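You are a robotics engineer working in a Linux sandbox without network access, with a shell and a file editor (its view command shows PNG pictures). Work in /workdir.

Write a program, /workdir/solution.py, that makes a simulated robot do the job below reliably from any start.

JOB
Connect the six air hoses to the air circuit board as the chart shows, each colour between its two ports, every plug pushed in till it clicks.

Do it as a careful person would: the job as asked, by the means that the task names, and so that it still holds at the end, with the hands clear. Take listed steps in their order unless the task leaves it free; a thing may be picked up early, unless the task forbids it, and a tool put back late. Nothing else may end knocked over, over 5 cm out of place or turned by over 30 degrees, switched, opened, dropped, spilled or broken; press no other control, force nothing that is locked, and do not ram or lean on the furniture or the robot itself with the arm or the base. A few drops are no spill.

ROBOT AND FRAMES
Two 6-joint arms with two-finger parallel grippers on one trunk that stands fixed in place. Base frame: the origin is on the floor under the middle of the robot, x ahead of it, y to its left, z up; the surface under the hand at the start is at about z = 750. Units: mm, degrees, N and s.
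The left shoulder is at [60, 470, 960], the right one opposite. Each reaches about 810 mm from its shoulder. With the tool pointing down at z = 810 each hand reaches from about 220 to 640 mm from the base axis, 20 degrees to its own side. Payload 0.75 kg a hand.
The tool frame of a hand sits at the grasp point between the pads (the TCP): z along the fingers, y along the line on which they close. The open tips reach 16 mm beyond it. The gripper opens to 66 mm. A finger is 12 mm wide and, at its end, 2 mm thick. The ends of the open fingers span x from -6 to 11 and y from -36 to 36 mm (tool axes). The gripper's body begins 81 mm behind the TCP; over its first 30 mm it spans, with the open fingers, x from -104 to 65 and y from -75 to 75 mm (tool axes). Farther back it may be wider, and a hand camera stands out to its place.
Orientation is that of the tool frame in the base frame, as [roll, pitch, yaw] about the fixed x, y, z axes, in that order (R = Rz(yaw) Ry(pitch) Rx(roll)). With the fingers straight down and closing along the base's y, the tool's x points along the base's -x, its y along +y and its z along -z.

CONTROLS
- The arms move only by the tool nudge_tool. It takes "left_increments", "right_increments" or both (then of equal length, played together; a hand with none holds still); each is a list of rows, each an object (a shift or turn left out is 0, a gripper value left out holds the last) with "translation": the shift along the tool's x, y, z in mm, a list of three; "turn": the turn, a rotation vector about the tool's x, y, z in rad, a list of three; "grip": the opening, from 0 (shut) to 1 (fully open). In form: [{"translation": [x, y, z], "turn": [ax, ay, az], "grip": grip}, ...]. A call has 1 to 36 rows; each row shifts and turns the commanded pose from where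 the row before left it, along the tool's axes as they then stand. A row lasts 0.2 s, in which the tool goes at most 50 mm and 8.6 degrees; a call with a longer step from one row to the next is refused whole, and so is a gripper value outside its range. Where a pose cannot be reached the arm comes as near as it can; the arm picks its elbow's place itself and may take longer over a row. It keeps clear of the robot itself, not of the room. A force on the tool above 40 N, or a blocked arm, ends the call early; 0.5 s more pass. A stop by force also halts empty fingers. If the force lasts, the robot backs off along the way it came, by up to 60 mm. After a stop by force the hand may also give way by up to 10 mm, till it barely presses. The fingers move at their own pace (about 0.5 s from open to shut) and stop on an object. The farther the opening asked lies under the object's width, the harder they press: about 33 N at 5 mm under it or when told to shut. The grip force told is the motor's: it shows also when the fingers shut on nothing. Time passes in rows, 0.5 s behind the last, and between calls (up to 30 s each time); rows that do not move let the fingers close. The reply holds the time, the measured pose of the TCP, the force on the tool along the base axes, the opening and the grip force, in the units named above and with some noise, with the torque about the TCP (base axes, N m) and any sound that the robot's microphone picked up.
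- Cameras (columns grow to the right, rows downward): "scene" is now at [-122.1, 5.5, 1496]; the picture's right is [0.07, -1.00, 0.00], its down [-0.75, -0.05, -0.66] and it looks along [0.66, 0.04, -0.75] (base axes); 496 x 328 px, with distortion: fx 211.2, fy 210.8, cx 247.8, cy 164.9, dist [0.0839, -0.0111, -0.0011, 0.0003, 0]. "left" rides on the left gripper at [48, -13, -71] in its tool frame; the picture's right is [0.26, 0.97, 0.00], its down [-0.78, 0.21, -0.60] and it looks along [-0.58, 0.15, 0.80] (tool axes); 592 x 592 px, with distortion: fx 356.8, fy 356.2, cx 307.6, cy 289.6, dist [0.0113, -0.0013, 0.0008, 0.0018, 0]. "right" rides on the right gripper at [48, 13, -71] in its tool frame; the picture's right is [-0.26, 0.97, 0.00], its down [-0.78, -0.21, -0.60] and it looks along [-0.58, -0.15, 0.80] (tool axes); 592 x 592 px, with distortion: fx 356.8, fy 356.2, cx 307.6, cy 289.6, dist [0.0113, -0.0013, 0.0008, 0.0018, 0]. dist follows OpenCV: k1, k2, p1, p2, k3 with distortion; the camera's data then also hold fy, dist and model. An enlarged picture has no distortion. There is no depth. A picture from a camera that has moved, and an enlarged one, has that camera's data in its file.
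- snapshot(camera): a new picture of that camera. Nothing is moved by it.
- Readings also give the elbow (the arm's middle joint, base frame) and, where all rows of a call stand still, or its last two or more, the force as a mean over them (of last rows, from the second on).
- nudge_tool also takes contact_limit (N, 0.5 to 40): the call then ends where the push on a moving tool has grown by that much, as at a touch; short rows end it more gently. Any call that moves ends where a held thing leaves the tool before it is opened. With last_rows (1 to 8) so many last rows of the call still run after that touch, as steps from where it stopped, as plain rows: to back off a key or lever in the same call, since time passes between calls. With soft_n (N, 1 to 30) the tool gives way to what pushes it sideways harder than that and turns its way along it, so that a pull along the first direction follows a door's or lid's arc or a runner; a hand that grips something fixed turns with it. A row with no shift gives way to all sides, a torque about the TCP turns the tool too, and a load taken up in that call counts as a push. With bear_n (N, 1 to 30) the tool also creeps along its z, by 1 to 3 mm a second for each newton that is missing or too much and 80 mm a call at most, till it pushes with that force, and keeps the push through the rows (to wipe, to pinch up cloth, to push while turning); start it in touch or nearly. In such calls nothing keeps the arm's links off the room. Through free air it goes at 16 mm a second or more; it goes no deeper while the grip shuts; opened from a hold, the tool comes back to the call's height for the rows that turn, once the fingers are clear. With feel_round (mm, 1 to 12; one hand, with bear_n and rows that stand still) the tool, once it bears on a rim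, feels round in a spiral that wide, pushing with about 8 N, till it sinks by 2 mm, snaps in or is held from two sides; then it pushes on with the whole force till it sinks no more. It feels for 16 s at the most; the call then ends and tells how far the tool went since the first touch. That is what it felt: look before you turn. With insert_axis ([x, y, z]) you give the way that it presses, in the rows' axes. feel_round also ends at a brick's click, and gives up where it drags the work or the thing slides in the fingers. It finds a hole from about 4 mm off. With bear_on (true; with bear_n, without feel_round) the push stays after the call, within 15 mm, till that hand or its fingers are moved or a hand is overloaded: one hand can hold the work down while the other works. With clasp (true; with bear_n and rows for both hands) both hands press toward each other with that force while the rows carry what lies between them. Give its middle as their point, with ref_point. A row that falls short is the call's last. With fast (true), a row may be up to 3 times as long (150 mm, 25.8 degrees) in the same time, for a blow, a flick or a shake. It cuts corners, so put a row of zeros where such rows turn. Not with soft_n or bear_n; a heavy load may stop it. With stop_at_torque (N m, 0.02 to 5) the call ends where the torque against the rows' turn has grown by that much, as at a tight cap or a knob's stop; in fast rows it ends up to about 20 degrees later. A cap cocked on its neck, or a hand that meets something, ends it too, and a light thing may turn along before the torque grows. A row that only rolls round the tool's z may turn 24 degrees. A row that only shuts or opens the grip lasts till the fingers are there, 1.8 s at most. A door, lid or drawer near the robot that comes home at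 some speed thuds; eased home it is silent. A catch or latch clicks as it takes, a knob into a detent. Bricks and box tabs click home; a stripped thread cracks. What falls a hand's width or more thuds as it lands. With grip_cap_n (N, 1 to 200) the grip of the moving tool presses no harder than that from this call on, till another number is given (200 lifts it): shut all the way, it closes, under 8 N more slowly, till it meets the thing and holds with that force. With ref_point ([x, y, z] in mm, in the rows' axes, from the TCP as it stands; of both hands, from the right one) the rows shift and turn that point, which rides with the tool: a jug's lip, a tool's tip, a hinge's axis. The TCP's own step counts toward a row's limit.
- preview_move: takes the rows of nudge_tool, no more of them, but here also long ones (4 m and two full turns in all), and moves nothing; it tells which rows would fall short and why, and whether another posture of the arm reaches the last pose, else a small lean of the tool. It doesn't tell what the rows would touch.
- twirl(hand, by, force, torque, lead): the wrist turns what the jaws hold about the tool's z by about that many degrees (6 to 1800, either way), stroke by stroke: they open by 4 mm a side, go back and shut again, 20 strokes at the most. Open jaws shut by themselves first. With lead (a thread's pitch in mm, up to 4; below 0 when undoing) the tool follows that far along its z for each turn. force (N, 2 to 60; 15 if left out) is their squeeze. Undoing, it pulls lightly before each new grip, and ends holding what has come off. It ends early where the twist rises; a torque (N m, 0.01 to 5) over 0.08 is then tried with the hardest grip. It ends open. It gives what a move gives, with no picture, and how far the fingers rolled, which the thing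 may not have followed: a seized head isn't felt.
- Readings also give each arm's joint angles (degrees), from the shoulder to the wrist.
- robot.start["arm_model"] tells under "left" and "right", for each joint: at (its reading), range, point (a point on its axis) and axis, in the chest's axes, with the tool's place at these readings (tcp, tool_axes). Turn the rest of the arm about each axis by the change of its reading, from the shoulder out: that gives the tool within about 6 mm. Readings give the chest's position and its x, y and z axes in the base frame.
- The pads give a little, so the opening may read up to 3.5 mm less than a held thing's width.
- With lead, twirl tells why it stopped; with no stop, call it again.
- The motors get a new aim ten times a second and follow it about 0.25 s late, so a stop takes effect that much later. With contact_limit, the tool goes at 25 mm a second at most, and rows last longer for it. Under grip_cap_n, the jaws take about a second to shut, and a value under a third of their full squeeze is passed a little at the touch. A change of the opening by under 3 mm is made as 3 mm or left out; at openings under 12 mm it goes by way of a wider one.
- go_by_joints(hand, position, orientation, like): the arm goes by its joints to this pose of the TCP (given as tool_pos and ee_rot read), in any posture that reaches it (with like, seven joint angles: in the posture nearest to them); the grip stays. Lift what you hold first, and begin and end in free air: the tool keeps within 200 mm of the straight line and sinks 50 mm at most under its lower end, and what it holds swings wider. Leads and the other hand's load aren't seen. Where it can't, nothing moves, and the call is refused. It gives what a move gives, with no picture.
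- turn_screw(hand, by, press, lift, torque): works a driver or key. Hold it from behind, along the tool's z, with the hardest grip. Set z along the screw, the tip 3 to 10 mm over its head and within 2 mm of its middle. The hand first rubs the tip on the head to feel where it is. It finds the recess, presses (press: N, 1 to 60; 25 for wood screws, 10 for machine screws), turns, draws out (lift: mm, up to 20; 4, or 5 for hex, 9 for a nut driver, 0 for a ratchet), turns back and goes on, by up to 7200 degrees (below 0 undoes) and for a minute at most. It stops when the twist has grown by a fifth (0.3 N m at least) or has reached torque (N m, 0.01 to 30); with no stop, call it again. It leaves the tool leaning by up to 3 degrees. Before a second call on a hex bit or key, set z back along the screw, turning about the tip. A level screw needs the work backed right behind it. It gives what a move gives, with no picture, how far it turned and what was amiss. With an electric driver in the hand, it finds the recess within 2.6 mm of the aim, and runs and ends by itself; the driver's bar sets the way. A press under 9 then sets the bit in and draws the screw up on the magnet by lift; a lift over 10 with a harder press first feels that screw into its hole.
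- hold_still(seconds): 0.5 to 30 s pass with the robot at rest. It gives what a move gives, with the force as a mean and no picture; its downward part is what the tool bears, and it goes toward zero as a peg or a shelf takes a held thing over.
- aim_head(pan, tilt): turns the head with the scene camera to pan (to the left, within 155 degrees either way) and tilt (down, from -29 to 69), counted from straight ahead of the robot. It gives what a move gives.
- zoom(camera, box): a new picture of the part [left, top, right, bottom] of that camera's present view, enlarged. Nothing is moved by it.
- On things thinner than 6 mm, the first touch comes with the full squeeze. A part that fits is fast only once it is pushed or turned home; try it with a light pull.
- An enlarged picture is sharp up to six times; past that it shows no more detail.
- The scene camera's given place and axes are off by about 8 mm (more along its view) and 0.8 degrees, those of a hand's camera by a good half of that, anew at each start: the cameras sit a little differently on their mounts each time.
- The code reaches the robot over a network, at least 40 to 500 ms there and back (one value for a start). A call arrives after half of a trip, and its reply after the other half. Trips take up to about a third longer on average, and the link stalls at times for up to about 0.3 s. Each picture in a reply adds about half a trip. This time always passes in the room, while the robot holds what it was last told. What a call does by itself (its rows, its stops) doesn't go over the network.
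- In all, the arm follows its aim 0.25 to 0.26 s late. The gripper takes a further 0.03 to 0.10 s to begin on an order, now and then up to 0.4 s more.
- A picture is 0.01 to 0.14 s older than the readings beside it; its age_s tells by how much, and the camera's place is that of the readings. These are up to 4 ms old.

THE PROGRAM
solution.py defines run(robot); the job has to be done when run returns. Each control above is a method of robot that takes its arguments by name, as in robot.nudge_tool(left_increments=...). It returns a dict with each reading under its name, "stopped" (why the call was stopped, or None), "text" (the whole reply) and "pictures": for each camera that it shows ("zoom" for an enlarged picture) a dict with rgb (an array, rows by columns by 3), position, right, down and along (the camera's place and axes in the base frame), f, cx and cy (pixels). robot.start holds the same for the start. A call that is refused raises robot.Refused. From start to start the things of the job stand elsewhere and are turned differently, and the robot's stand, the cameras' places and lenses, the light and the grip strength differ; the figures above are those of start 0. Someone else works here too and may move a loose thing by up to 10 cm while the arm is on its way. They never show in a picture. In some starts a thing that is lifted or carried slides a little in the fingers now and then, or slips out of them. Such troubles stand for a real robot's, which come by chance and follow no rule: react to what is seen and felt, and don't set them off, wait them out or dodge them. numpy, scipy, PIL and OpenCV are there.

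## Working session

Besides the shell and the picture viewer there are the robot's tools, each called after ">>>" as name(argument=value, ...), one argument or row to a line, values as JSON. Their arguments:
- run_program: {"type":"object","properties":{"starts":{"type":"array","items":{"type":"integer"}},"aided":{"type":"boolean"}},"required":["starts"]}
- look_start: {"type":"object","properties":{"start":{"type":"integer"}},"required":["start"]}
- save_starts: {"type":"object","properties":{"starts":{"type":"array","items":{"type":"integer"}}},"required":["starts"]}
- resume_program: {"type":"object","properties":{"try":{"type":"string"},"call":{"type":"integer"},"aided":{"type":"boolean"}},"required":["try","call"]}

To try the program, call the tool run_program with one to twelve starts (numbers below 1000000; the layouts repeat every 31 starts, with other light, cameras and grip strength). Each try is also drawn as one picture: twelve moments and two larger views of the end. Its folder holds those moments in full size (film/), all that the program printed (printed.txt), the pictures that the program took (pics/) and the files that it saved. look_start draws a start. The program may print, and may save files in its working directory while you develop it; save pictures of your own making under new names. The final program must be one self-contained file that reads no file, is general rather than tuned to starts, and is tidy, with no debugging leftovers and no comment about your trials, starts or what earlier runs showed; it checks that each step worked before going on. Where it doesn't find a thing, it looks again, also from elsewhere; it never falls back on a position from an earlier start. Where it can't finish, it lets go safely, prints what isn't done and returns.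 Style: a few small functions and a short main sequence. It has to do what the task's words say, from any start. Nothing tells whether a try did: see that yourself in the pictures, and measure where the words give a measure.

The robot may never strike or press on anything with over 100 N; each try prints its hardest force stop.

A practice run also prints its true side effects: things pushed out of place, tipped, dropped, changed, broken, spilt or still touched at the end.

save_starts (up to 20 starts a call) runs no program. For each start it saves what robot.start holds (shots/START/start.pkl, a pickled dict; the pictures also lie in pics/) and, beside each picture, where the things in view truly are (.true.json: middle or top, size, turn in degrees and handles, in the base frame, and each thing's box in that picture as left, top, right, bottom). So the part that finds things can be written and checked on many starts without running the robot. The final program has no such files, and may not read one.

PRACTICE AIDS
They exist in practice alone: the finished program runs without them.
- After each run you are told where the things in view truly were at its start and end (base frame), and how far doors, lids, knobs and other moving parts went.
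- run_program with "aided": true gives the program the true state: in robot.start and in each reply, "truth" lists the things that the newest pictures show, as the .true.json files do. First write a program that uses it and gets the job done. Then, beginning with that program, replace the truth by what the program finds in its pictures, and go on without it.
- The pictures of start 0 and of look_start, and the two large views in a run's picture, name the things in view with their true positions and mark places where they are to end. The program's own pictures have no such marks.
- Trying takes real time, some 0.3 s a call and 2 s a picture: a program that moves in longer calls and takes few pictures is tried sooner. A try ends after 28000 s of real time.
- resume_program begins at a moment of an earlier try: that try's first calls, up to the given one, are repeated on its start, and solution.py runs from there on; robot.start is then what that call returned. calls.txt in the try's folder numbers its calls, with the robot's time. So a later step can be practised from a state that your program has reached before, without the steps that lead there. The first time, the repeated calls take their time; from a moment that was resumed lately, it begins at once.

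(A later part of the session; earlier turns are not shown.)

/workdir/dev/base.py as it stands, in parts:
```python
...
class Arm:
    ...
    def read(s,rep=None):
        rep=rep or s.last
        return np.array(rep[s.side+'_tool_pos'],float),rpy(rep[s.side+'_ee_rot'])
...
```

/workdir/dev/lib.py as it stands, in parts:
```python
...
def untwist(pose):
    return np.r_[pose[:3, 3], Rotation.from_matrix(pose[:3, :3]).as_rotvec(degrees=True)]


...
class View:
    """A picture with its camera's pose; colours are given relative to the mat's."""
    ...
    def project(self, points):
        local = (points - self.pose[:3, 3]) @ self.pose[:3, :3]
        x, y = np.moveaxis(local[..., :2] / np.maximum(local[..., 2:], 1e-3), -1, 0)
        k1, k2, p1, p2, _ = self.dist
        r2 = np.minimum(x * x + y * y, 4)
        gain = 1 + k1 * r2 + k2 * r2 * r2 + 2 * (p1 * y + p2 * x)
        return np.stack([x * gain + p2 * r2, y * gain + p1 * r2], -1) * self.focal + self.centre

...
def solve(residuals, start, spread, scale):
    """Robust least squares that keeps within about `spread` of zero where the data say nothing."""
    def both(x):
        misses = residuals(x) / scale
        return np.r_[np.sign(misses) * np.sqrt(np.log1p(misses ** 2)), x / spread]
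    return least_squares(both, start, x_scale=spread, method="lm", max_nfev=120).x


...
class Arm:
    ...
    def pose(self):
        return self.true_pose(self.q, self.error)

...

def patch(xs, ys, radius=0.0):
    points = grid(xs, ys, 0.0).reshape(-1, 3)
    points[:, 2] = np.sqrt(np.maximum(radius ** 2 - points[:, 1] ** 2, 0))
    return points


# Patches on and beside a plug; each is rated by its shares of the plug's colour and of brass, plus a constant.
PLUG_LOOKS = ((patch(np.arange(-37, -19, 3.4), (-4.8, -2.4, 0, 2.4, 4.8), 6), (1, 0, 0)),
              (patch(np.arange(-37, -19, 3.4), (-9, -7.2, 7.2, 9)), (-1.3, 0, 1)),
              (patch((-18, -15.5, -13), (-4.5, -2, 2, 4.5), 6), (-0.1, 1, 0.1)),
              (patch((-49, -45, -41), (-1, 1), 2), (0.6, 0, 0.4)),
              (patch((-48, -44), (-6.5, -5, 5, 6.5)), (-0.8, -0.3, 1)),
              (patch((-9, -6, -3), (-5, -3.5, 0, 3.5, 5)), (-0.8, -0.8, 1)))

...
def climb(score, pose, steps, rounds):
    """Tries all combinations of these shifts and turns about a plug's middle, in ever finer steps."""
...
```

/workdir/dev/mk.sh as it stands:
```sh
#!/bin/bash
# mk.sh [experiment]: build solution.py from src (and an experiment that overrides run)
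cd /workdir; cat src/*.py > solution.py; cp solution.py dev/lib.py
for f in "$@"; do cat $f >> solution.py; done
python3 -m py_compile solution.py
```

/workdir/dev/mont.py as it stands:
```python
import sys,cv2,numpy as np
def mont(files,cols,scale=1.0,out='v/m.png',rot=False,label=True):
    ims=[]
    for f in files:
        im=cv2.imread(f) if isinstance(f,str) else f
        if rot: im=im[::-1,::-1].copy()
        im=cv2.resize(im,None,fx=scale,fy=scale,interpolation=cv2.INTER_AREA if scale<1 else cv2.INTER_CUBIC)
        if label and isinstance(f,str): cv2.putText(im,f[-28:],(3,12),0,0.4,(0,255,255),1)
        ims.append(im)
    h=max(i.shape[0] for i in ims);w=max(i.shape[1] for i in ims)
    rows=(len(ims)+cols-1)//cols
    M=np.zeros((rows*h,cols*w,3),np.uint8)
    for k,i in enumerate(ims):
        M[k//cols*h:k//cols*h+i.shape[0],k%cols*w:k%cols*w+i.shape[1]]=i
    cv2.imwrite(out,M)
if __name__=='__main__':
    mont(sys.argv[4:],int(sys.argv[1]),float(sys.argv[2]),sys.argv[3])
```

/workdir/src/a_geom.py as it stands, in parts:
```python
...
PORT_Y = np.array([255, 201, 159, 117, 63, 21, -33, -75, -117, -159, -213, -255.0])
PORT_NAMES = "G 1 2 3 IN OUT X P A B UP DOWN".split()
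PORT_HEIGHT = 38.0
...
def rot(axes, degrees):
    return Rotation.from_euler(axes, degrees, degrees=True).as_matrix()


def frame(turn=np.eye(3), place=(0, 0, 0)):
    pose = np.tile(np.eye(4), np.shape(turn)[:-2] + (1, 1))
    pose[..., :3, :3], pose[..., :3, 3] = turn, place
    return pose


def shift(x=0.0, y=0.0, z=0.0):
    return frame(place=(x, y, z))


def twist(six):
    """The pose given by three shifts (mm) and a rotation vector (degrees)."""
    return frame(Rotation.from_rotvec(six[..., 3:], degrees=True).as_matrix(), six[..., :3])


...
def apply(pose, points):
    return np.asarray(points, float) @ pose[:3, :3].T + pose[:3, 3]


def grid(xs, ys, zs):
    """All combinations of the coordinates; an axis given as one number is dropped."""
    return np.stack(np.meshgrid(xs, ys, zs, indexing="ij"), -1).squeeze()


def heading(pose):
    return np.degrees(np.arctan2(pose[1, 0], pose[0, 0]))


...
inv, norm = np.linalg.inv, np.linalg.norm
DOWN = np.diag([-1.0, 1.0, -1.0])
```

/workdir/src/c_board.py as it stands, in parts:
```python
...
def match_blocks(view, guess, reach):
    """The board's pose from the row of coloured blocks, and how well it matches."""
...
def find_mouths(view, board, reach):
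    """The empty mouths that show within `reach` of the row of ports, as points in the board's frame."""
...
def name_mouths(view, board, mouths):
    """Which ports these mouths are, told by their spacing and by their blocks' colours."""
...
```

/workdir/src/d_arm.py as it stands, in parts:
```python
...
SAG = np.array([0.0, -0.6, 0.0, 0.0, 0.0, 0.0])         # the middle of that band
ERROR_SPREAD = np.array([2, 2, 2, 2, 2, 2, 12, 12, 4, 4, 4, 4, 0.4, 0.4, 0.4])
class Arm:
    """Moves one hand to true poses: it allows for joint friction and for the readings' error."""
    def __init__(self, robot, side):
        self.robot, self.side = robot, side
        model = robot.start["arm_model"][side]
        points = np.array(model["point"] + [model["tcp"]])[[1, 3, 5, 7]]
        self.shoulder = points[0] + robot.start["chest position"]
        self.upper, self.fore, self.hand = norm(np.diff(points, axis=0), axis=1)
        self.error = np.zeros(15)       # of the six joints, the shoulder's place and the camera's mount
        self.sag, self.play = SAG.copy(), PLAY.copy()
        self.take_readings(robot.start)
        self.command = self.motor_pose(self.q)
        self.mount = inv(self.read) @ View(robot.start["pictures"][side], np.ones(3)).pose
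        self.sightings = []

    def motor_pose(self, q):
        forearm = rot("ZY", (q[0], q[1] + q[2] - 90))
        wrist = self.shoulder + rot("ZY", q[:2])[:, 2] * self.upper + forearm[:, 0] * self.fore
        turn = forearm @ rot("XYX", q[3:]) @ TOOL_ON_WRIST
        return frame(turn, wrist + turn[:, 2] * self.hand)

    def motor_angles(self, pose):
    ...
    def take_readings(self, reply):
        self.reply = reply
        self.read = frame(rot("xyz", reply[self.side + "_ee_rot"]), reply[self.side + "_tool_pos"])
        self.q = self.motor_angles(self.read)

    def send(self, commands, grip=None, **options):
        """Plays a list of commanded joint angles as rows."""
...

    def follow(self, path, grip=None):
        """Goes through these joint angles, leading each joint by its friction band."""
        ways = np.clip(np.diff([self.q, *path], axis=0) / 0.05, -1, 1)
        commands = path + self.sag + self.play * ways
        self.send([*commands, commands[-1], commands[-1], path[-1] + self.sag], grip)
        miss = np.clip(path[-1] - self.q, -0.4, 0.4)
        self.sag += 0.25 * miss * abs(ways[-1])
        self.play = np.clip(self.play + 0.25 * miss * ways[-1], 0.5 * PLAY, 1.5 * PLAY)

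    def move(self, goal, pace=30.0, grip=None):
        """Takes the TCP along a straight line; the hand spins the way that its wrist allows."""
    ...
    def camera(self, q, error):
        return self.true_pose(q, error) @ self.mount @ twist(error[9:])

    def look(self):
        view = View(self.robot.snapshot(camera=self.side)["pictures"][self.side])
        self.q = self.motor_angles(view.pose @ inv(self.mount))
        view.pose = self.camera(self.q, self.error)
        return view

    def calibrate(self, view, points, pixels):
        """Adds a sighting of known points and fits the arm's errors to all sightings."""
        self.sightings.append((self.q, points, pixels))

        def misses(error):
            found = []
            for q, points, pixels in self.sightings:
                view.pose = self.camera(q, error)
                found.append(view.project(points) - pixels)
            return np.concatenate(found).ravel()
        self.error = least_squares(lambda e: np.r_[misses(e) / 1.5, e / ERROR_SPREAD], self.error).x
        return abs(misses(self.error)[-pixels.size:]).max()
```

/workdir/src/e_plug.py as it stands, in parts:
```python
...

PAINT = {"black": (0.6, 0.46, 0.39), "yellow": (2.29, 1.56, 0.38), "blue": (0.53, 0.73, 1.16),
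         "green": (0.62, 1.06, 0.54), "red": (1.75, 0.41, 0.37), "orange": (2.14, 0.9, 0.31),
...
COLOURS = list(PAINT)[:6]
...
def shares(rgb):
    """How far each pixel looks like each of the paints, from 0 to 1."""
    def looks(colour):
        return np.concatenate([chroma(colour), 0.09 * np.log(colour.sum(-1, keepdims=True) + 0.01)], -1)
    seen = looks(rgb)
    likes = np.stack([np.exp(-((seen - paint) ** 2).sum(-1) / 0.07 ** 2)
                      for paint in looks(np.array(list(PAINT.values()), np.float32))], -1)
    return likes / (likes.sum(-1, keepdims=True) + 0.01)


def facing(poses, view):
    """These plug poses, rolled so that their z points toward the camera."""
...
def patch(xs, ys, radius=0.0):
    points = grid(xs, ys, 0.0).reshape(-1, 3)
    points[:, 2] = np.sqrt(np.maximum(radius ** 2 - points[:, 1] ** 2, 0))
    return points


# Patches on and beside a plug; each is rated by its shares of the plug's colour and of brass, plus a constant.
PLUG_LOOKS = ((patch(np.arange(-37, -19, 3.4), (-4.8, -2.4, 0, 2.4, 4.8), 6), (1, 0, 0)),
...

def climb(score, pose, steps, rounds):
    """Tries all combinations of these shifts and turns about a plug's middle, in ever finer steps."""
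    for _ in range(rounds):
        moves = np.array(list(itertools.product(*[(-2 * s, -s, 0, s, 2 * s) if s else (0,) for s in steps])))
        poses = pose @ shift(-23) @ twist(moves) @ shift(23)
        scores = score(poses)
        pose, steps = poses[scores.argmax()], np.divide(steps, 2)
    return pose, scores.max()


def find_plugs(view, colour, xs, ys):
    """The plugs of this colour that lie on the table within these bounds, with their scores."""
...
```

```bash
cd /workdir && python3 - <<'E'
s=open('src/e_plug.py').read()
s=s.replace('"black": (0.6, 0.46, 0.39)','"black": (0.52, 0.4, 0.34)')
s=s.replace("    return likes / (likes.sum(-1, keepdims=True) + 0.01)","    return np.minimum(1.3 * likes / (likes.sum(-1, keepdims=True) + 0.01), 1)")
a=s.index('# Patches on');b=s.index('def climb')
s=s[:a]+'''# Patches on and beside a plug, each rated by its shares of the plug's colour, brass and mat, plus a constant.
PLUG_LOOKS = ((patch(np.arange(-37, -19, 3.4), (-4.8, -2.4, 0, 2.4, 4.8), 6), (1, 0, 0, 0)),
              (patch(np.arange(-37, -19, 3.4), (-9, -7.2, 7.2, 9)), (-1.3, 0, 0, 1)),
              (patch((-18, -15.5, -13), (-4.5, -2, 2, 4.5), 6), (-0.1, 1, 0, 0.1)),
              (patch((-49, -45, -41), (-1, 1), 2), (0.6, 0, 0, 0.4)),
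              (patch((-48, -44), (-6.5, -5, 5, 6.5)), (-0.8, -0.3, 0, 1)),
              (patch((-9, -6, -3), (-5, -3.5, 0, 3.5, 5)), (-0.6, -0.8, 0, 1)),
              (patch((-40, -25, -10, 5), (-18, -13, 13, 18)), (0, 0, 0.9, 0.1)))


def plug_scores(view, colour, poses):
    """How well a plug of this colour at each of the poses explains the picture, up to 1."""
    layers = np.dstack([view.shares[..., [COLOURS.index(colour), 6]], view.shares[..., 8:].sum(-1).clip(0, 1)])
    poses, scores = facing(poses, view), 1
    for points, weights in PLUG_LOOKS:
        pixels = view.project(points @ poses[:, :3, :3].transpose(0, 2, 1) + poses[:, None, :3, 3])
        seen = cv2.remap(layers, pixels.astype(np.float32), None, cv2.INTER_LINEAR).mean(1)
        scores = scores * np.maximum(seen @ weights[:3] + weights[3], 0.01)
    return scores


'''+s[b:]
open('src/e_plug.py','w').write(s)

s=open('src/c_board.py').read()
s+='''

def sight_ports(view, board, reach):
    """The empty ports that show near their places: their points in the base frame and their pixels."""
    mouths = find_mouths(view, board, reach)
    gaps = norm(mouths[:, None] - PORTS, axis=-1)
    near = gaps.min(1, initial=99) < reach
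    return apply(board, PORTS[gaps[near].argmin(1)]), view.project(apply(board, mouths[near]))


def fit_board(views, board):
    """The board's pose from the ports in these views."""
    seen = [(view, *sight_ports(view, board, 19)) for view in views]

    def moved(x):
        return board @ twist(np.r_[x[:2], 0, 0, 0, x[2]])

    def misses(x):
        return np.concatenate([view.project(apply(moved(x) @ inv(board), points)) - pixels
                               for view, points, pixels in seen]).ravel()
    return moved(solve(misses, np.zeros(3), np.array([50, 50, 5]), 4))
'''
open('src/c_board.py','w').write(s)
s=open('src/a_geom.py').read()
s=s.replace('PORT_NAMES =','PORTS = np.outer(PORT_Y, (0, 1, 0))\nPORT_NAMES =')
open('src/a_geom.py','w').write(s)

s=open('src/d_arm.py').read()
a=s.index('    def calibrate')
s=s[:a]+'''    def calibrate(self, view, points, pixels, in_hand=False):
        """Adds a sighting of known points, in the room or on the hand, and fits the arm's errors to all."""
        self.sightings.append((None if in_hand else self.q, points, pixels))

        def misses(error):
            found = []
            for q, points, pixels in self.sightings:
                view.pose = self.mount @ twist(error[9:]) if q is None else self.camera(q, error)
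                found.append(view.project(points) - pixels)
            return np.concatenate(found).ravel()
        self.error = least_squares(lambda e: np.r_[misses(e) / 1.5, e / ERROR_SPREAD], self.error).x
        worst = abs(misses(self.error)[-pixels.size:]).max()
        view.pose = self.camera(self.q, self.error)
        return worst


FINGER_END = np.array([(8, 33, 15.3), (-4, 33, 15.3), (-10, 33, -5), (14, 42, -5)])


def finger_corners(view, mount):
    """The near corners of both open fingertips: points in the tool's frame, pixels, and how well they show."""
    view.pose, found = mount, []
    for outline in (FINGER_END, FINGER_END * (1, -1, 1)):
        pixels = view.project(outline)
        wedge = cv2.fillPoly(np.ones((51, 51), np.float32), [np.int32((pixels - pixels[0] + 25) * 16)], 0, shift=4)
        blue = view.at(pixels[0] + grid(np.arange(-75, 76), np.arange(-75, 76), 0)[..., 1::-1])[..., 2]
        _, score, _, at = cv2.minMaxLoc(cv2.matchTemplate(blue.clip(0.45, 0.75), wedge, cv2.TM_CCOEFF_NORMED))
        found.append((outline[0], pixels[0] + at - 50, score))
    return map(np.array, zip(*found))
'''
open('src/d_arm.py','w').write(s)
E
cat > dev/x.py <<'E'

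import pickle
np.set_printoptions(precision=1,suppress=True,linewidth=170)
def hand(place,tilt,roll=0,yaw=0):
    return frame(rot('z',yaw)@rot('x',roll)@rot('y',-tilt)@DOWN,place)
def scene(robot):
    v=View(robot.snapshot(camera='scene')['pictures']['scene']);zs=[]
    for x in (290,490):
        for y in (320,0,-320):
            px=v.project(grid([x-130,x+130],[y-180,y+180],756).reshape(-1,3))
            zs.append(View(robot.zoom(camera='scene',box=[*px.min(0).tolist(),*px.max(0).tolist()])['pictures']['zoom'],v.mat))
    return v,zs
def cal(a,sg,board):
    v=a.look();pts,px,sc=finger_corners(v,a.mount);print('fingers',sc.round(2),a.calibrate(v,pts,px,True))
    for k,p in enumerate([((-190,100*sg,100),30,0,0),((-130,170*sg,120),15,0,0),((-100,40*sg,50),35,-20*sg,0),((-80,220*sg,45),25,0,-20*sg)]):
        a.move(board@hand(*p));v=a.look()
        if k==0:
            m=find_mouths(v,board,70);ports=name_mouths(v,board,m);pts,px=apply(board,PORTS[ports]),v.project(apply(board,m))
        else: pts,px=sight_ports(v,board,19)
        print(len(pts),round(a.calibrate(v,pts,px),1),end='; ')
    print(a.error)
def grasp_pose(tilt,s=-27):
    h=hand((0,0,0),tilt);low=apply(h,(8,0,15.3))[2];h[2,3]=-6-low
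    c=apply(h,(2,0,0));h[0,3]=s-c[0]-c[2]*np.tan(np.radians(tilt))
    return h
def level(p): return frame(rot('z',heading(p)),p[:3,3])
def settle(a,g,n=2):
    for k in range(n):a.move(g)
    return (a.pose-g)[:3,3]
E
cat > dev/e4.py <<'E'
def run(robot):
    L,R=arms=[Arm(robot,s) for s in('left','right')]
    for a,sg in zip(arms,(1,-1)): a.move(hand((330,400*sg,1100),0))
    robot.aim_head(pan=0,tilt=52)
    v,zs=scene(robot);board,_=match_blocks(v,shift(550,0,788),120);board=fit_board(zs[3:],board);print(board[:3,3],heading(board))
    L.move(hand((330,200,1000),0))
    cal(L,1,board)
    plugs=[p for z in zs for p in find_plugs(z,'yellow',(150,board[0,3]-10),(-500,520)) if p[0][1,3]>0]
    p=max(plugs,key=lambda p:p[1])[0];print(p[:3,3],heading(p))
    G=grasp_pose(25)
    for up in (70,25):
        L.move(shift(z=up)@p@G,grip=0.6 if up>50 else 0.38);v=L.look();x,y=(p@shift(-23))[:2,3]
        c=find_plugs(v,'yellow',(x-40,x+40),(y-40,y+40));print([(q[:3,3],heading(q),s) for q,s in c])
        if c and up>50:p=max(c,key=lambda p:p[1])[0]
    print(settle(L,shift(z=14)@p@G))
    L.move(shift(z=-4)@p@G,pace=6);print((L.pose-p@G)[:3,3],L.reply['left_force']);L.look()
    L.send([L.motor_angles(L.command)],grip=0);print(L.reply['text']);L.look()
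    hold=inv(L.pose)@p
    L.move(shift(z=45)@L.pose,pace=15);L.look();robot.zoom(camera='left',box=[190,120,430,360]);print(L.reply['left_gripper_width'])
    for back,up in((50,15),(25,0),(10,0),(3,0)):
        g=board@shift(-back,159,up)@frame(rot('x',-10))@inv(hold)
        print(settle(L,g),L.q,L.reply['left_force']);L.look();robot.zoom(camera='left',box=[190,120,430,360])
    pickle.dump((board,p,hold,L.error,L.mount),open('log.pkl','wb'))
E
dev/mk.sh dev/x.py dev/e4.py
```

```text
(no output)
```

>>> run_program(
  starts=[5],
  aided=true,
)

```text
start 5: the program ran to its end; ended at 53 s after 49 calls; force stops 0; side effects: yellow hose a is still touched; picture: runs/013_start5/film.png
truly, at the start (base frame, mm): green air hose middle [262.0, 79.0, 753.0]; green hose plug middle [272.0, 199.0, 756.0], turned -178.0 degrees; green hose plug middle [253.0, -42.0, 756.0], turned -98.0 degrees; red air hose middle [311.0, -242.0, 753.0]; red hose plug middle [293.0, -86.0, 756.0], turned 174.0 degrees; red hose plug middle [330.0, -397.0, 756.0], turned 153.0 degrees; black air hose middle [265.0, -77.0, 753.0]; black hose plug middle [297.0, 40.0, 756.0], turned 163.0 degrees; black hose plug middle [240.0, -195.0, 756.0], turned 168.0 degrees; blue air hose middle [346.0, -48.0, 753.0]; blue hose plug middle [368.0, 131.0, 756.0], turned 170.0 degrees; blue hose plug middle [340.0, -228.0, 756.0], turned -179.0 degrees; yellow air hose middle [452.0, -43.0, 753.0]; yellow hose plug middle [460.0, 98.0, 756.0], turned -1.0 degrees; yellow hose plug middle [444.0, -184.0, 756.0], turned 176.0 degrees; tall black liner middle [466.0, 347.0, 781.0], turned -90.0 degrees
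truly, at the end (base frame, mm): green air hose middle [262.0, 79.0, 753.0]; green hose plug middle [272.0, 199.0, 756.0], turned -178.0 degrees; green hose plug middle [253.0, -42.0, 756.0], turned -98.0 degrees; orange air hose middle [213.0, -180.0, 753.0]; orange hose plug middle [216.0, -301.0, 756.0], turned -178.0 degrees; red air hose middle [311.0, -242.0, 753.0]; red hose plug middle [293.0, -86.0, 756.0], turned 174.0 degrees; red hose plug middle [330.0, -397.0, 756.0], turned 153.0 degrees; black air hose middle [265.0, -77.0, 753.0]; black hose plug middle [297.0, 40.0, 756.0], turned 163.0 degrees; black hose plug middle [240.0, -195.0, 756.0], turned 168.0 degrees; blue air hose middle [346.0, -48.0, 753.0]; blue hose plug middle [368.0, 131.0, 756.0], turned 170.0 degrees; blue hose plug middle [340.0, -228.0, 756.0], turned -179.0 degrees; yellow air hose middle [400.0, -20.0, 765.0]; yellow hose plug middle [480.0, 57.0, 788.0], turned -90.0 degrees
[ 510.3 -111.4  788. ] -0.6369313772383579
fingers [0.7 1. ] 0.9126384354229913
4 0.2; 1 0.9; 6 1.0; 3 1.5; [-0.7 -0.1  0.2  0.4  1.5 -2.3 15.2 -5.  -6.6 -3.1  2.5  8.   0.  -0.4  0.1]
[464.5 122.  756. ] 81.0
[(array([467.6, 111.6, 756. ]), np.float64(84.0), np.float64(0.24786305130160266))]
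[(array([468.2, 110.8, 756. ]), np.float64(85.5), np.float64(0.5190841304778088))]
[-1.   2.6  0.1]
[-2.1  3.7 -3.6] [12.0, -15.1, 7.6]
time_s: 35.0
left_tool_pos: [452.3, 90.9, 767.5]
left_ee_rot: [179.3, 24.0, -98.7]
left_force: [6.6, -13.2, 8.7]
left_mean force: [8.43, -13.1, 7.92]
left_moment: [0.28, 0.31, 0.07]
left_gripper_width: 11.0
left_finger_force: 30.8
left_joint angles: [50.3, 70.6, 0.0, 29.6, -17.3, 96.4, 132.3]
left_elbow: [253.9, 237.0, 1003.0]
right_tool_pos: [327.6, -401.4, 1103.4]
right_ee_rot: [179.5, 0.9, -179.8]
right_force: [0.4, 0.2, 0.1]
right_mean force: [-0.76, -0.17, 0.08]
right_moment: [0.0, 0.02, 0.0]
right_gripper_width: 66.0
right_finger_force: 0.0
right_joint angles: [14.2, -15.8, 0.0, 98.5, 0.3, 96.4, 14.0]
right_elbow: [35.9, -475.9, 1264.9]
left joints allow a turn about the tool's z of: [300.0, -40.0]
chest position: [-0.2, 0.1, 960.1]
chest axes: [[1.0, 0.0, 0.0003], [0.0, 1.0, 0.0], [-0.0003, 0.0, 1.0]]
head pan, tilt: [0.1, 52.0]
10.8
[-4.1  5.1 -7. ] [-53.3  47.2  79.6  26.2  32.2 -71.7] [0.3, -0.4, -1.5]
[-2.1  4.4 -5.9] [-50.9  51.5  74.7  24.9  31.9 -68.9] [4.6, -5.9, -0.2]
[-2.5  2.6 -4. ] [-49.6  53.   71.2  22.7  33.3 -65.4] [4.5, -5.6, 0.2]
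[-0.9  1.3 -1.4] [-49.   53.7  69.4  22.2  33.9 -64.3] [5.3, -5.4, 0.2]
```

```bash
cd /workdir && python3 - <<'E'
import sys; sys.path.insert(0,'dev')
from mont import mont
import glob
f=sorted(glob.glob('runs/013_start5/pics/*.png'));f=[x for x in f if int(x.split('/')[-1][:3])>20]
print(f)
mont(f,5,0.62,'v/m.png',rot=True)
E
cat runs/013_start5/calls.txt | tail -30 | tr '\n' ';'
```

```text
['runs/013_start5/pics/023_left.png', 'runs/013_start5/pics/026_left.png', 'runs/013_start5/pics/028_left.png', 'runs/013_start5/pics/033_left.png', 'runs/013_start5/pics/035_left.png', 'runs/013_start5/pics/037_left.png', 'runs/013_start5/pics/038_zoom.png', 'runs/013_start5/pics/042_left.png', 'runs/013_start5/pics/043_zoom.png', 'runs/013_start5/pics/046_left.png', 'runs/013_start5/pics/047_zoom.png', 'runs/013_start5/pics/051_left.png', 'runs/013_start5/pics/052_zoom.png', 'runs/013_start5/pics/055_left.png', 'runs/013_start5/pics/056_zoom.png']
20 21.8 s snapshot;21 28.1 s nudge_tool;22 28.1 s snapshot;23 29.9 s nudge_tool;24 30.0 s snapshot;25 31.1 s nudge_tool;26 32.5 s nudge_tool;27 33.9 s nudge_tool;28 34.0 s snapshot;29 35.0 s nudge_tool;30 35.0 s snapshot;31 37.0 s nudge_tool;32 37.1 s snapshot;33 37.2 s zoom;34 42.0 s nudge_tool;35 43.4 s nudge_tool;36 43.4 s snapshot;37 43.5 s zoom;38 45.1 s nudge_tool;39 46.5 s nudge_tool;40 46.6 s snapshot;41 46.7 s zoom;42 48.1 s nudge_tool;43 49.5 s nudge_tool;44 49.5 s snapshot;45 49.6 s zoom;46 51.0 s nudge_tool;47 52.4 s nudge_tool;48 52.5 s snapshot;49 52.6 s zoom;
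```

View /workdir/v/m.png

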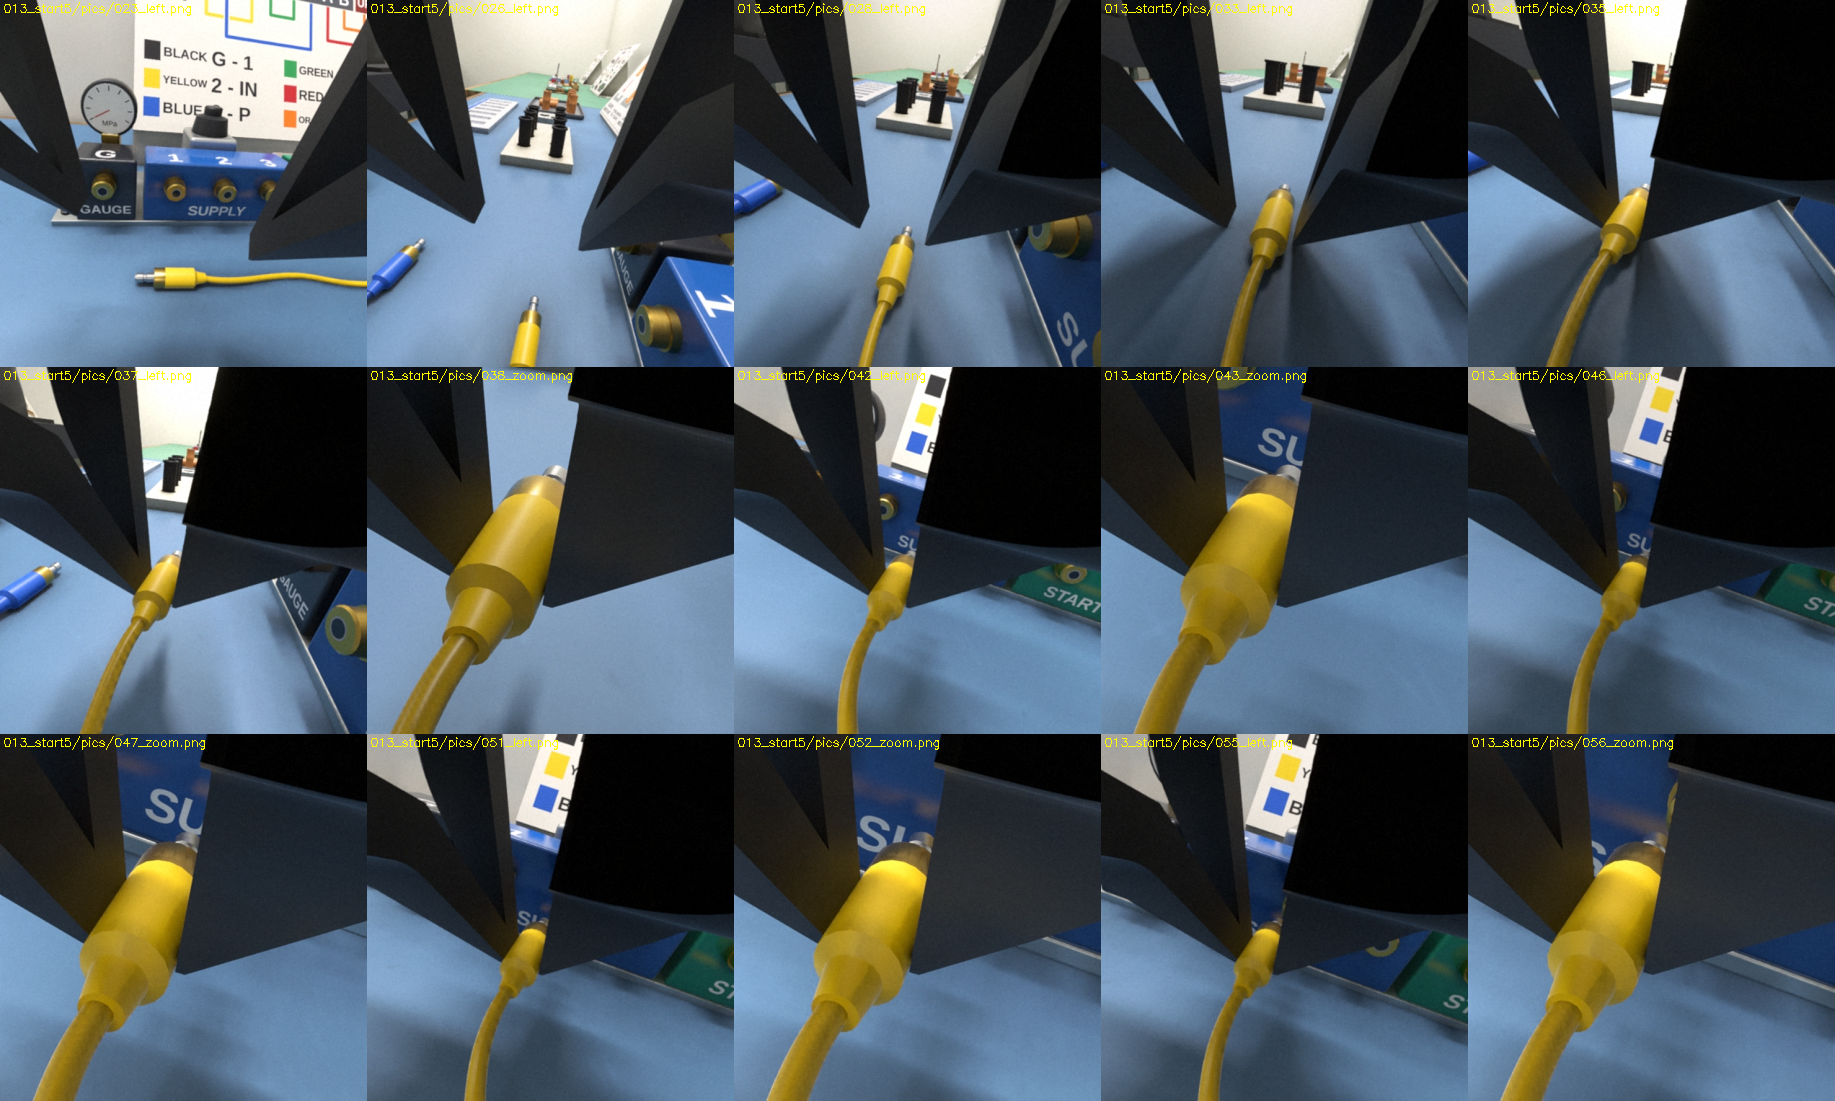

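```bash
cd /workdir && python3 - <<'E'
s=open('src/e_plug.py').read()
a=s.index('def patch');b=s.index('# Patches on')
s=s[:a]+'''def patch(xs, ys, radius=0.0):
    points = grid(xs, ys, 0.0).reshape(-1, 3)
    points[:, 2] = np.sqrt(np.maximum(radius ** 2 - points[:, 1] ** 2, 0))
    return points


def arcs(x, radius, first, last, count):
    """Points round a plug on both sides, at angles counted from the side that faces the camera."""
    angles = np.radians(np.outer((1, -1), np.linspace(first, last, count)).ravel())
    return np.c_[np.full(2 * count, x), radius * np.sin(angles), radius * np.cos(angles)]


'''+s[b:]
s=s.replace('''

def plug_scores(view, colour, poses):''','''HELD_LOOKS = ((patch(np.arange(-37, -19, 3.4), (-3.5, 0, 3.5), 6), (1, 0, 0, 0)),
              (arcs(-38.5, 5.2, 80, 150, 5), (1, 0, 0, 0)),
              (arcs(-38, 7.2, 110, 150, 5), (-0.9, 0, 0, 1)),
              (patch((-46, -44), (-1.5, 1.5), 2.9), (0.7, 0, 0, 0.3)),
              (patch((-47, -45), (-5, -4, 4, 5)), (-0.7, 0, 0, 1)),
              (patch((-22, -20.5), (-3, 0, 3), 6), (0.7, 0, 0, 0.3)),
              (patch((-17.5, -15.5, -13.5), (-3, 0, 3), 6), (-0.25, 0.7, 0, 0.3)))


def plug_scores(view, colour, poses, looks=PLUG_LOOKS):''').replace("in PLUG_LOOKS:","in looks:")
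s+='''

def plug_outline():
    """Points on the edges of a plug that is seen from behind, and the directions of these edges."""
    rings = np.vstack([arcs(-38, 6, 95, 145, 9), arcs(-19, 6, 4, 68, 9), arcs(-12, 6, 4, 68, 9)])
    sides = np.vstack([patch(np.linspace(-36, -20, 8), (-6, 6))]
                      + [patch([x], (-r, r)) for x, r in ((-45.5, 2.98), (-44.5, 3.15), (-43.5, 3.32))])
    return np.vstack([rings, sides]), np.vstack([np.cross((1, 0, 0), rings) / 6, 0 * sides + (1, 0, 0)])


def trace_edges(view, pose, spread):
    """Moves a plug's pose, by about `spread` at most, till its outline lies on the picture's edges."""
    points, tangents = plug_outline()
    scale = view.focal[0] / norm(apply(pose, (-25, 0, 0)) - view.pose[:3, 3])
    change = np.zeros(6)

    def outline(x, nudge=0.0):
        return view.project(apply(facing(pose @ shift(-27) @ twist(x) @ shift(27), view), points + nudge * tangents))
    for reach in (1.5, 1.0, 0.6):
        pixels = outline(change)
        normals = (outline(change, 0.1) - pixels)[:, ::-1] * (1, -1)
        normals *= scale / norm(normals, axis=1, keepdims=True)
        offsets = np.arange(-reach, reach + 0.01, 0.05)
        seen = cv2.GaussianBlur(view.at(pixels[:, None] + offsets[:, None] * normals[:, None]), (9, 1), 2)
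        slopes = norm(np.gradient(seen, axis=1), axis=-1) / (norm(seen, axis=-1).mean(1, keepdims=True) + 0.3)
        best = (slopes * np.exp(-0.5 * (offsets / reach) ** 2)).argmax(1)
        trust = np.clip(slopes[range(len(best)), best] / 0.03, 0, 1) * (abs(offsets[best]) < reach - 0.1)

        def misses(x):
            return trust * (((outline(x) - pixels) * normals).sum(1) / scale ** 2 - offsets[best])
        change = solve(misses, change, spread, reach / 5)
    return pose @ shift(-27) @ twist(change) @ shift(27), np.mean((abs(misses(change)) < 0.15) & (trust > 0.5))
'''
open('src/e_plug.py','w').write(s)
E
dev/mk.sh; cat > dev/ld.py <<'E'
from lib import *
import pickle,json,glob,time
from mont import mont
np.set_printoptions(precision=2,suppress=True,linewidth=170)
def pic(f):
    p=json.load(open(f.replace('.png','.json')));p['rgb']=cv2.imread(f)[...,::-1];return p
def draw(v,pose,im=None):
    im=np.clip(v.rgb*v.mat-6,0,255).astype('u1')[...,::-1].copy() if im is None else im
    for x in v.project(apply(facing(pose,v),np.vstack([plug_outline()[0],arcs(-1,2.7,0,180,12),arcs(-46,2.9,0,180,10)]))): cv2.circle(im,tuple(int(u*4) for u in x),6,(255,0,255),-1,shift=2)
    return im
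E
cat runs/013_start5/pics/038_zoom.json; cat > dev/t7.py <<'E'
from ld import *
board,p,hold,err,mount=pickle.load(open('runs/013_start5/log.pkl','rb'))
print(untwist(inv(rot('y',-25)@DOWN@np.eye(3) and np.eye(4)) ) if 0 else hold)
ims=[]
for n in (38,43,47,56):
    full=View(pic(f'runs/013_start5/pics/{n-1:03d}_left.png'));v=View(pic(f'runs/013_start5/pics/{n:03d}_zoom.png'),full.mat)
    v.pose=mount@twist(err[9:])@inv(full.pose)@v.pose
    h=hold.copy();h[1,3]=0;t=time.time()
    h,s=climb(lambda P:plug_scores(v,'yellow',P,HELD_LOOKS),h,(2,1,1.5,0,4,3),3)
    print(full.mat,untwist(inv(hold)@h),s)
    h,s=trace_edges(v,h,np.array([5,2,5,1,10,5]))
    print('   ',untwist(inv(hold)@h),h[:3,3],h[:3,0],s,time.time()-t)
    ims.append(draw(v,h))
mont(ims,4,0.8,'v/m.png',rot=True)
E
python3 dev/t7.py
```

```text
{"position": [449.9, 21.9, 847.7], "right": [-0.9931, -0.0818, -0.0833], "down": [-0.1126, 0.4821, 0.8688], "along": [-0.031, 0.8723, -0.488], "f": 879.8, "cx": 290.6, "cy": 418.2, "age_s": 0.043}[[ -0.9    0.01  -0.43 -21.01]
 [  0.01   1.     0.01  -3.98]
 [  0.43   0.    -0.9   18.37]
 [  0.     0.     0.     1.  ]]
[139. 171. 205.] [ 2.14  7.07 -5.89  0.1  10.    1.5 ] 0.31667758881508307
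    [-0.34  5.11 -1.67 -0.05  3.04 -1.36] [-19.93   1.11  19.74] [-0.88 -0.01  0.47] 0.5263157894736842 0.3055846691131592
[111. 147. 183.] [-0.69  6.6  -3.17  0.05  8.    1.5 ] 0.4761209937166093
    [-2.41  5.13 -0.27 -0.    2.62 -0.3 ] [-18.65   1.12  17.6 ] [-0.88  0.    0.47] 0.6710526315789473 0.2916555404663086
[ 87. 114. 143.] [-1.6   6.62 -2.42 -0.12  7.    1.5 ] 0.7390083313864586
    [-2.58  5.21 -0.39 -0.17  2.99 -0.2 ] [-18.45   1.2   17.63] [-0.88  0.01  0.47] 0.6973684210526315 0.2569582462310791
[ 86. 111. 140.] [-2.36  6.46 -2.72 -0.07  9.    2.25] 0.7145354052280353
    [-2.67  5.1  -0.28 -0.13  3.1  -0.14] [-18.42   1.08  17.5 ] [-0.88  0.01  0.47] 0.7236842105263158 0.23882126808166504
```

View /workdir/v/m.png

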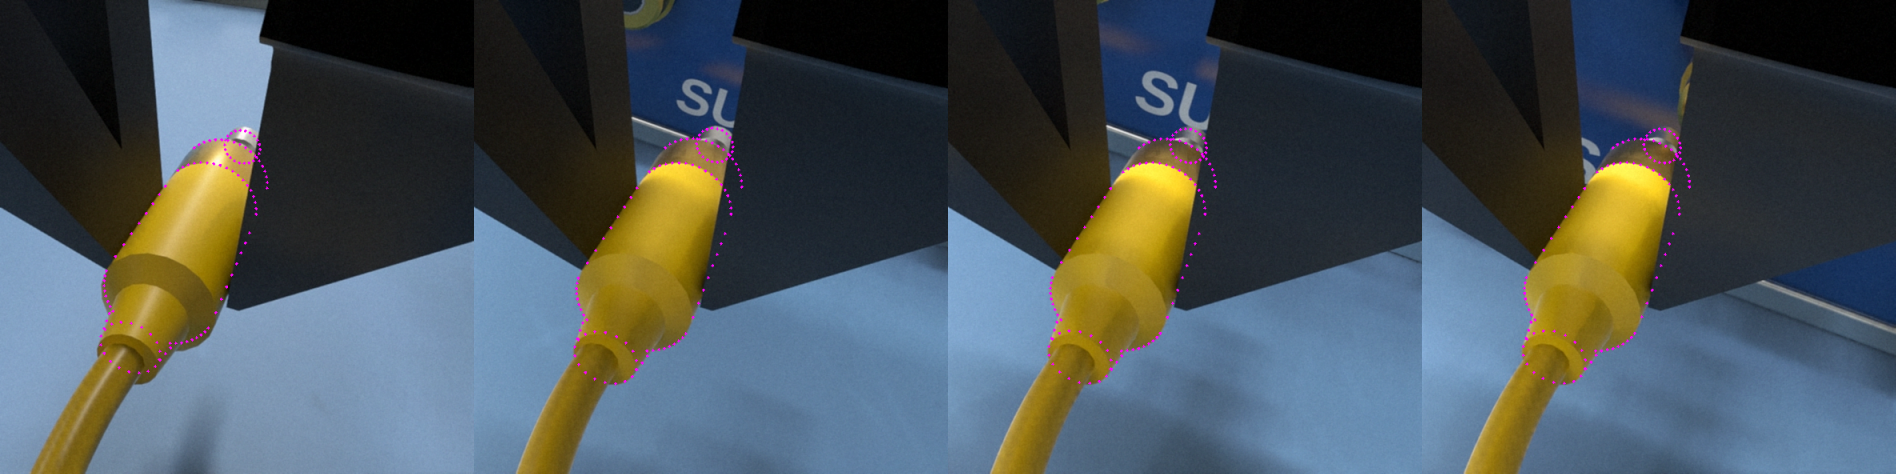

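```bash
cd /workdir && tail -42 runs/006_start0/printed.txt | cut -c1-400 | grep -v "^right_\|^chest\|^left_\|^head"; python3 - <<'E'
import pickle,numpy as np
for i in range(0,31,4):
    d=pickle.load(open(f'shots/{i}/start.pkl','rb'));print(d['left_ee_rot'],d['right_ee_rot'],d['left_tool_pos'],d['right_tool_pos'])
E
```

```text
left hand would fall short: row 1 (row 1: the arm is stretched; short by 149.0 mm and 0.0 degrees; no clear posture reaches the last pose from here)
time_s: 234.0
[179.5, -0.3, 180.0] [-179.3, -0.6, -179.9] [293.0, 199.8, 1125.4] [341.8, -91.3, 1009.8]
[179.5, -0.5, 179.9] [-179.5, -0.3, -180.0] [369.0, 198.1, 1011.5] [273.6, -96.9, 1063.5]
[179.3, -0.3, 179.9] [-179.4, -0.3, 180.0] [261.3, 126.7, 1099.4] [272.4, -100.7, 1078.8]
[179.3, -0.4, -180.0] [-179.4, -0.4, -179.9] [346.5, 73.9, 1010.4] [262.7, -122.6, 1071.1]
[179.6, -0.5, 180.0] [-179.4, -0.5, -179.8] [340.9, 243.0, 1083.6] [286.2, -47.4, 1076.6]
[179.5, -0.4, 179.9] [-179.5, -0.2, -180.0] [317.4, 157.1, 1032.4] [267.0, -112.8, 1089.7]
[179.4, -0.3, -180.0] [-179.6, -0.4, -179.9] [276.1, 89.2, 1082.5] [312.9, -165.8, 1046.5]
[179.5, -0.3, -180.0] [-179.4, -0.3, -179.9] [315.5, 162.5, 1093.5] [276.8, -86.7, 1073.2]
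```

```bash
cd /workdir && python3 - <<'E'
s=open('src/d_arm.py').read()
s=s.replace("self.command = self.motor_pose(self.q)\n","self.command = self.motor_pose(self.q + SAG)\n")
a=s.index('    def follow');b=s.index('    def move')
s=s[:a]+'''    def reset(self):
        """Gives the motors a known aim at the place where the arm is."""
        self.command = self.motor_pose(self.q + self.sag)
        angles = Rotation.from_matrix(self.command[:3, :3]).as_euler("xyz", degrees=True)
        self.take_readings(self.robot.go_by_joints(hand=self.side, position=self.command[:3, 3].tolist(),
                                                   orientation=angles.tolist(), like=self.joints))

    def follow(self, path, grip=None, boost=0.0):
        """Goes through these joint angles, leading each joint by its friction band."""
        ways = np.clip(np.diff([self.q, *path], axis=0) / 0.05, -1, 1)
        commands = path + self.sag + (self.play + boost) * ways
        self.send([*commands, commands[-1], path[-1] + self.sag], grip)

'''+s[b:]
s=s.replace('''        self.reply = reply
''','''        self.reply, self.joints = reply, reply[self.side + "_joint angles"]
''')
s=s.replace('''    def look(self):
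        view = View(self.robot.snapshot(camera=self.side)["pictures"][self.side])
        self.q = self.motor_angles(view.pose @ inv(self.mount))
        view.pose = self.camera(self.q, self.error)
        return view
''','''    def look(self):
        view = View(self.robot.snapshot(camera=self.side)["pictures"][self.side])
        self.told = view.pose
        self.q = self.motor_angles(self.told @ inv(self.mount))
        view.pose = self.camera(self.q, self.error)
        return view

    def look_close(self, view, point, size):
        """An enlarged part of the view that was just taken, round a point."""
        middle = view.project(point)
        box = np.r_[middle - size / 2, middle + size / 2]
        close = View(self.robot.zoom(camera=self.side, box=box.tolist())["pictures"]["zoom"], view.mat)
        close.pose[:3, :3] = view.pose[:3, :3] @ self.told[:3, :3].T @ close.pose[:3, :3]
        close.pose[:3, 3] = view.pose[:3, 3]
        return close
''')
open('src/d_arm.py','w').write(s)
s=open('dev/x.py').read()
s=s.replace("""    v=a.look();pts,px,sc=finger_corners(v,a.mount);print('fingers',sc.round(2),a.calibrate(v,pts,px,True))
""","    vs=[]\n").replace("v=a.look()\n        if k==0","v=a.look();vs.append(v.rgb)\n        if k==0").replace("    print(a.error)\n","    v.rgb=np.max(vs,0);pts,px,sc=finger_corners(v,a.mount);print('fingers',(sc*100).round(),a.calibrate(v,pts,px,True),a.error)\n")
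s=s[:s.index('def settle')]+'''SV=[]
def settle(a,g,hold=np.eye(4),n=6,tol=0.5):
    goal=a.angles(g@inv(hold));boost=np.zeros(6)
    for k in range(n):
        e0=goal-a.q;a.follow([goal],boost=boost);e1=goal-a.q
        SV.append((k,goal,e0,e1,boost.copy()))
        boost=boost+0.7*np.clip(e1,-0.5,0.5)*np.clip(e0/0.05,-1,1)
        e=untwist(inv(g)@a.pose@hold)
        if norm(e[1:3])<tol and abs(e[0])<1.5:break
    return k+1,e[:3]
def held(a,colour,hold):
    v=a.look();c=a.look_close(v,apply(a.pose@hold,(-27,0,0)),190);c.pose=inv(a.pose)@c.pose
    h,s=climb(lambda P:plug_scores(c,colour,P,HELD_LOOKS),hold,(2,0.7,1.5,0,3,0),3)
    h,s=max((trace_edges(c,x,np.array([5,2,5,1,10,5])) for x in (hold,h)),key=lambda r:r[1])
    h,s=trace_edges(c,h,np.array([5,2,5,1,10,5]))
    print('held',untwist(inv(hold)@h),round(s,2))
    return v,h
def setup(robot):
    L,R=arms=[Arm(robot,s) for s in('left','right')]
    for a,sg in zip(arms,(1,-1)): a.move(hand((330,400*sg,1100),0));a.reset()
    robot.aim_head(pan=0,tilt=52)
    v,zs=scene(robot);board,_=match_blocks(v,shift(550,0,788),120);board=fit_board(zs[3:],board);print(board[:3,3],heading(board))
    return L,R,zs,board
def pick(L,p,colour,tilt):
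    G=grasp_pose(tilt)
    L.move(shift(z=50)@p@G,grip=0.38);v=L.look();x,y=(p@shift(-23))[:2,3]
    c=find_plugs(v,colour,(x-40,x+40),(y-40,y+40));print([(q[:3,3],heading(q),s) for q,s in c])
    p=max(c,key=lambda p:p[1])[0]
    L.move(shift(z=14)@p@G);print(settle(L,shift(z=14)@p,inv(G),tol=1.5))
    L.move(shift(z=-4)@p@G,pace=6);print((L.pose-p@G)[:3,3],L.reply['left_force'])
    L.send([L.q+L.sag],grip=0);print(L.reply['left_gripper_width'])
    L.move(shift(z=45)@L.pose,pace=15)
    return held(L,colour,inv(G))[1]
'''
open('dev/x.py','w').write(s)
E
cat > dev/e4.py <<'E'
def run(robot):
    L,R,zs,board=setup(robot)
    L.move(hand((330,200,1000),0))
    cal(L,1,board)
    plugs=[p for z in zs for p in find_plugs(z,'yellow',(150,board[0,3]-10),(-500,520)) if p[0][1,3]>0]
    p=max(plugs,key=lambda p:p[1])[0];print(p[:3,3],heading(p))
    hold=pick(L,p,'yellow',25)
    port=board@shift(0,159,0)@frame(rot('x',-10))
    L.move(shift(-15,0,45)@port@inv(hold));v,hold=held(L,'yellow',hold)
    pts,px=sight_ports(v,board,19);print(len(pts),(v.project(pts)-px).T,L.calibrate(v,pts,px),L.error)
    for dy,dz in ((0,0),(0,0),(1,0),(-1,0),(0,1),(0,-1),(2,0),(-2,0),(0,2),(0,-2),(3,0),(-3,0),(0,3),(0,-3)):
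        g=port@shift(-4,dy,dz)
        L.move(g@inv(hold),pace=15);r=settle(L,g,hold)
        L.move(g@shift(9)@inv(hold),pace=2)
        print(dy,dz,r,'->',untwist(inv(port)@L.pose@hold),L.reply['left_force'],[l for l in L.reply['text'].split('\n') if 'sound' in l or 'click' in l])
        if dy==dz==0:held(L,'yellow',hold)
        L.move(L.pose@hold@shift(-12)@inv(hold),pace=4)
    held(L,'yellow',hold)
    pickle.dump((board,p,hold,L.error,L.mount,SV),open('log.pkl','wb'))
E
dev/mk.sh dev/x.py dev/e4.py
```

```text
(no output)
```

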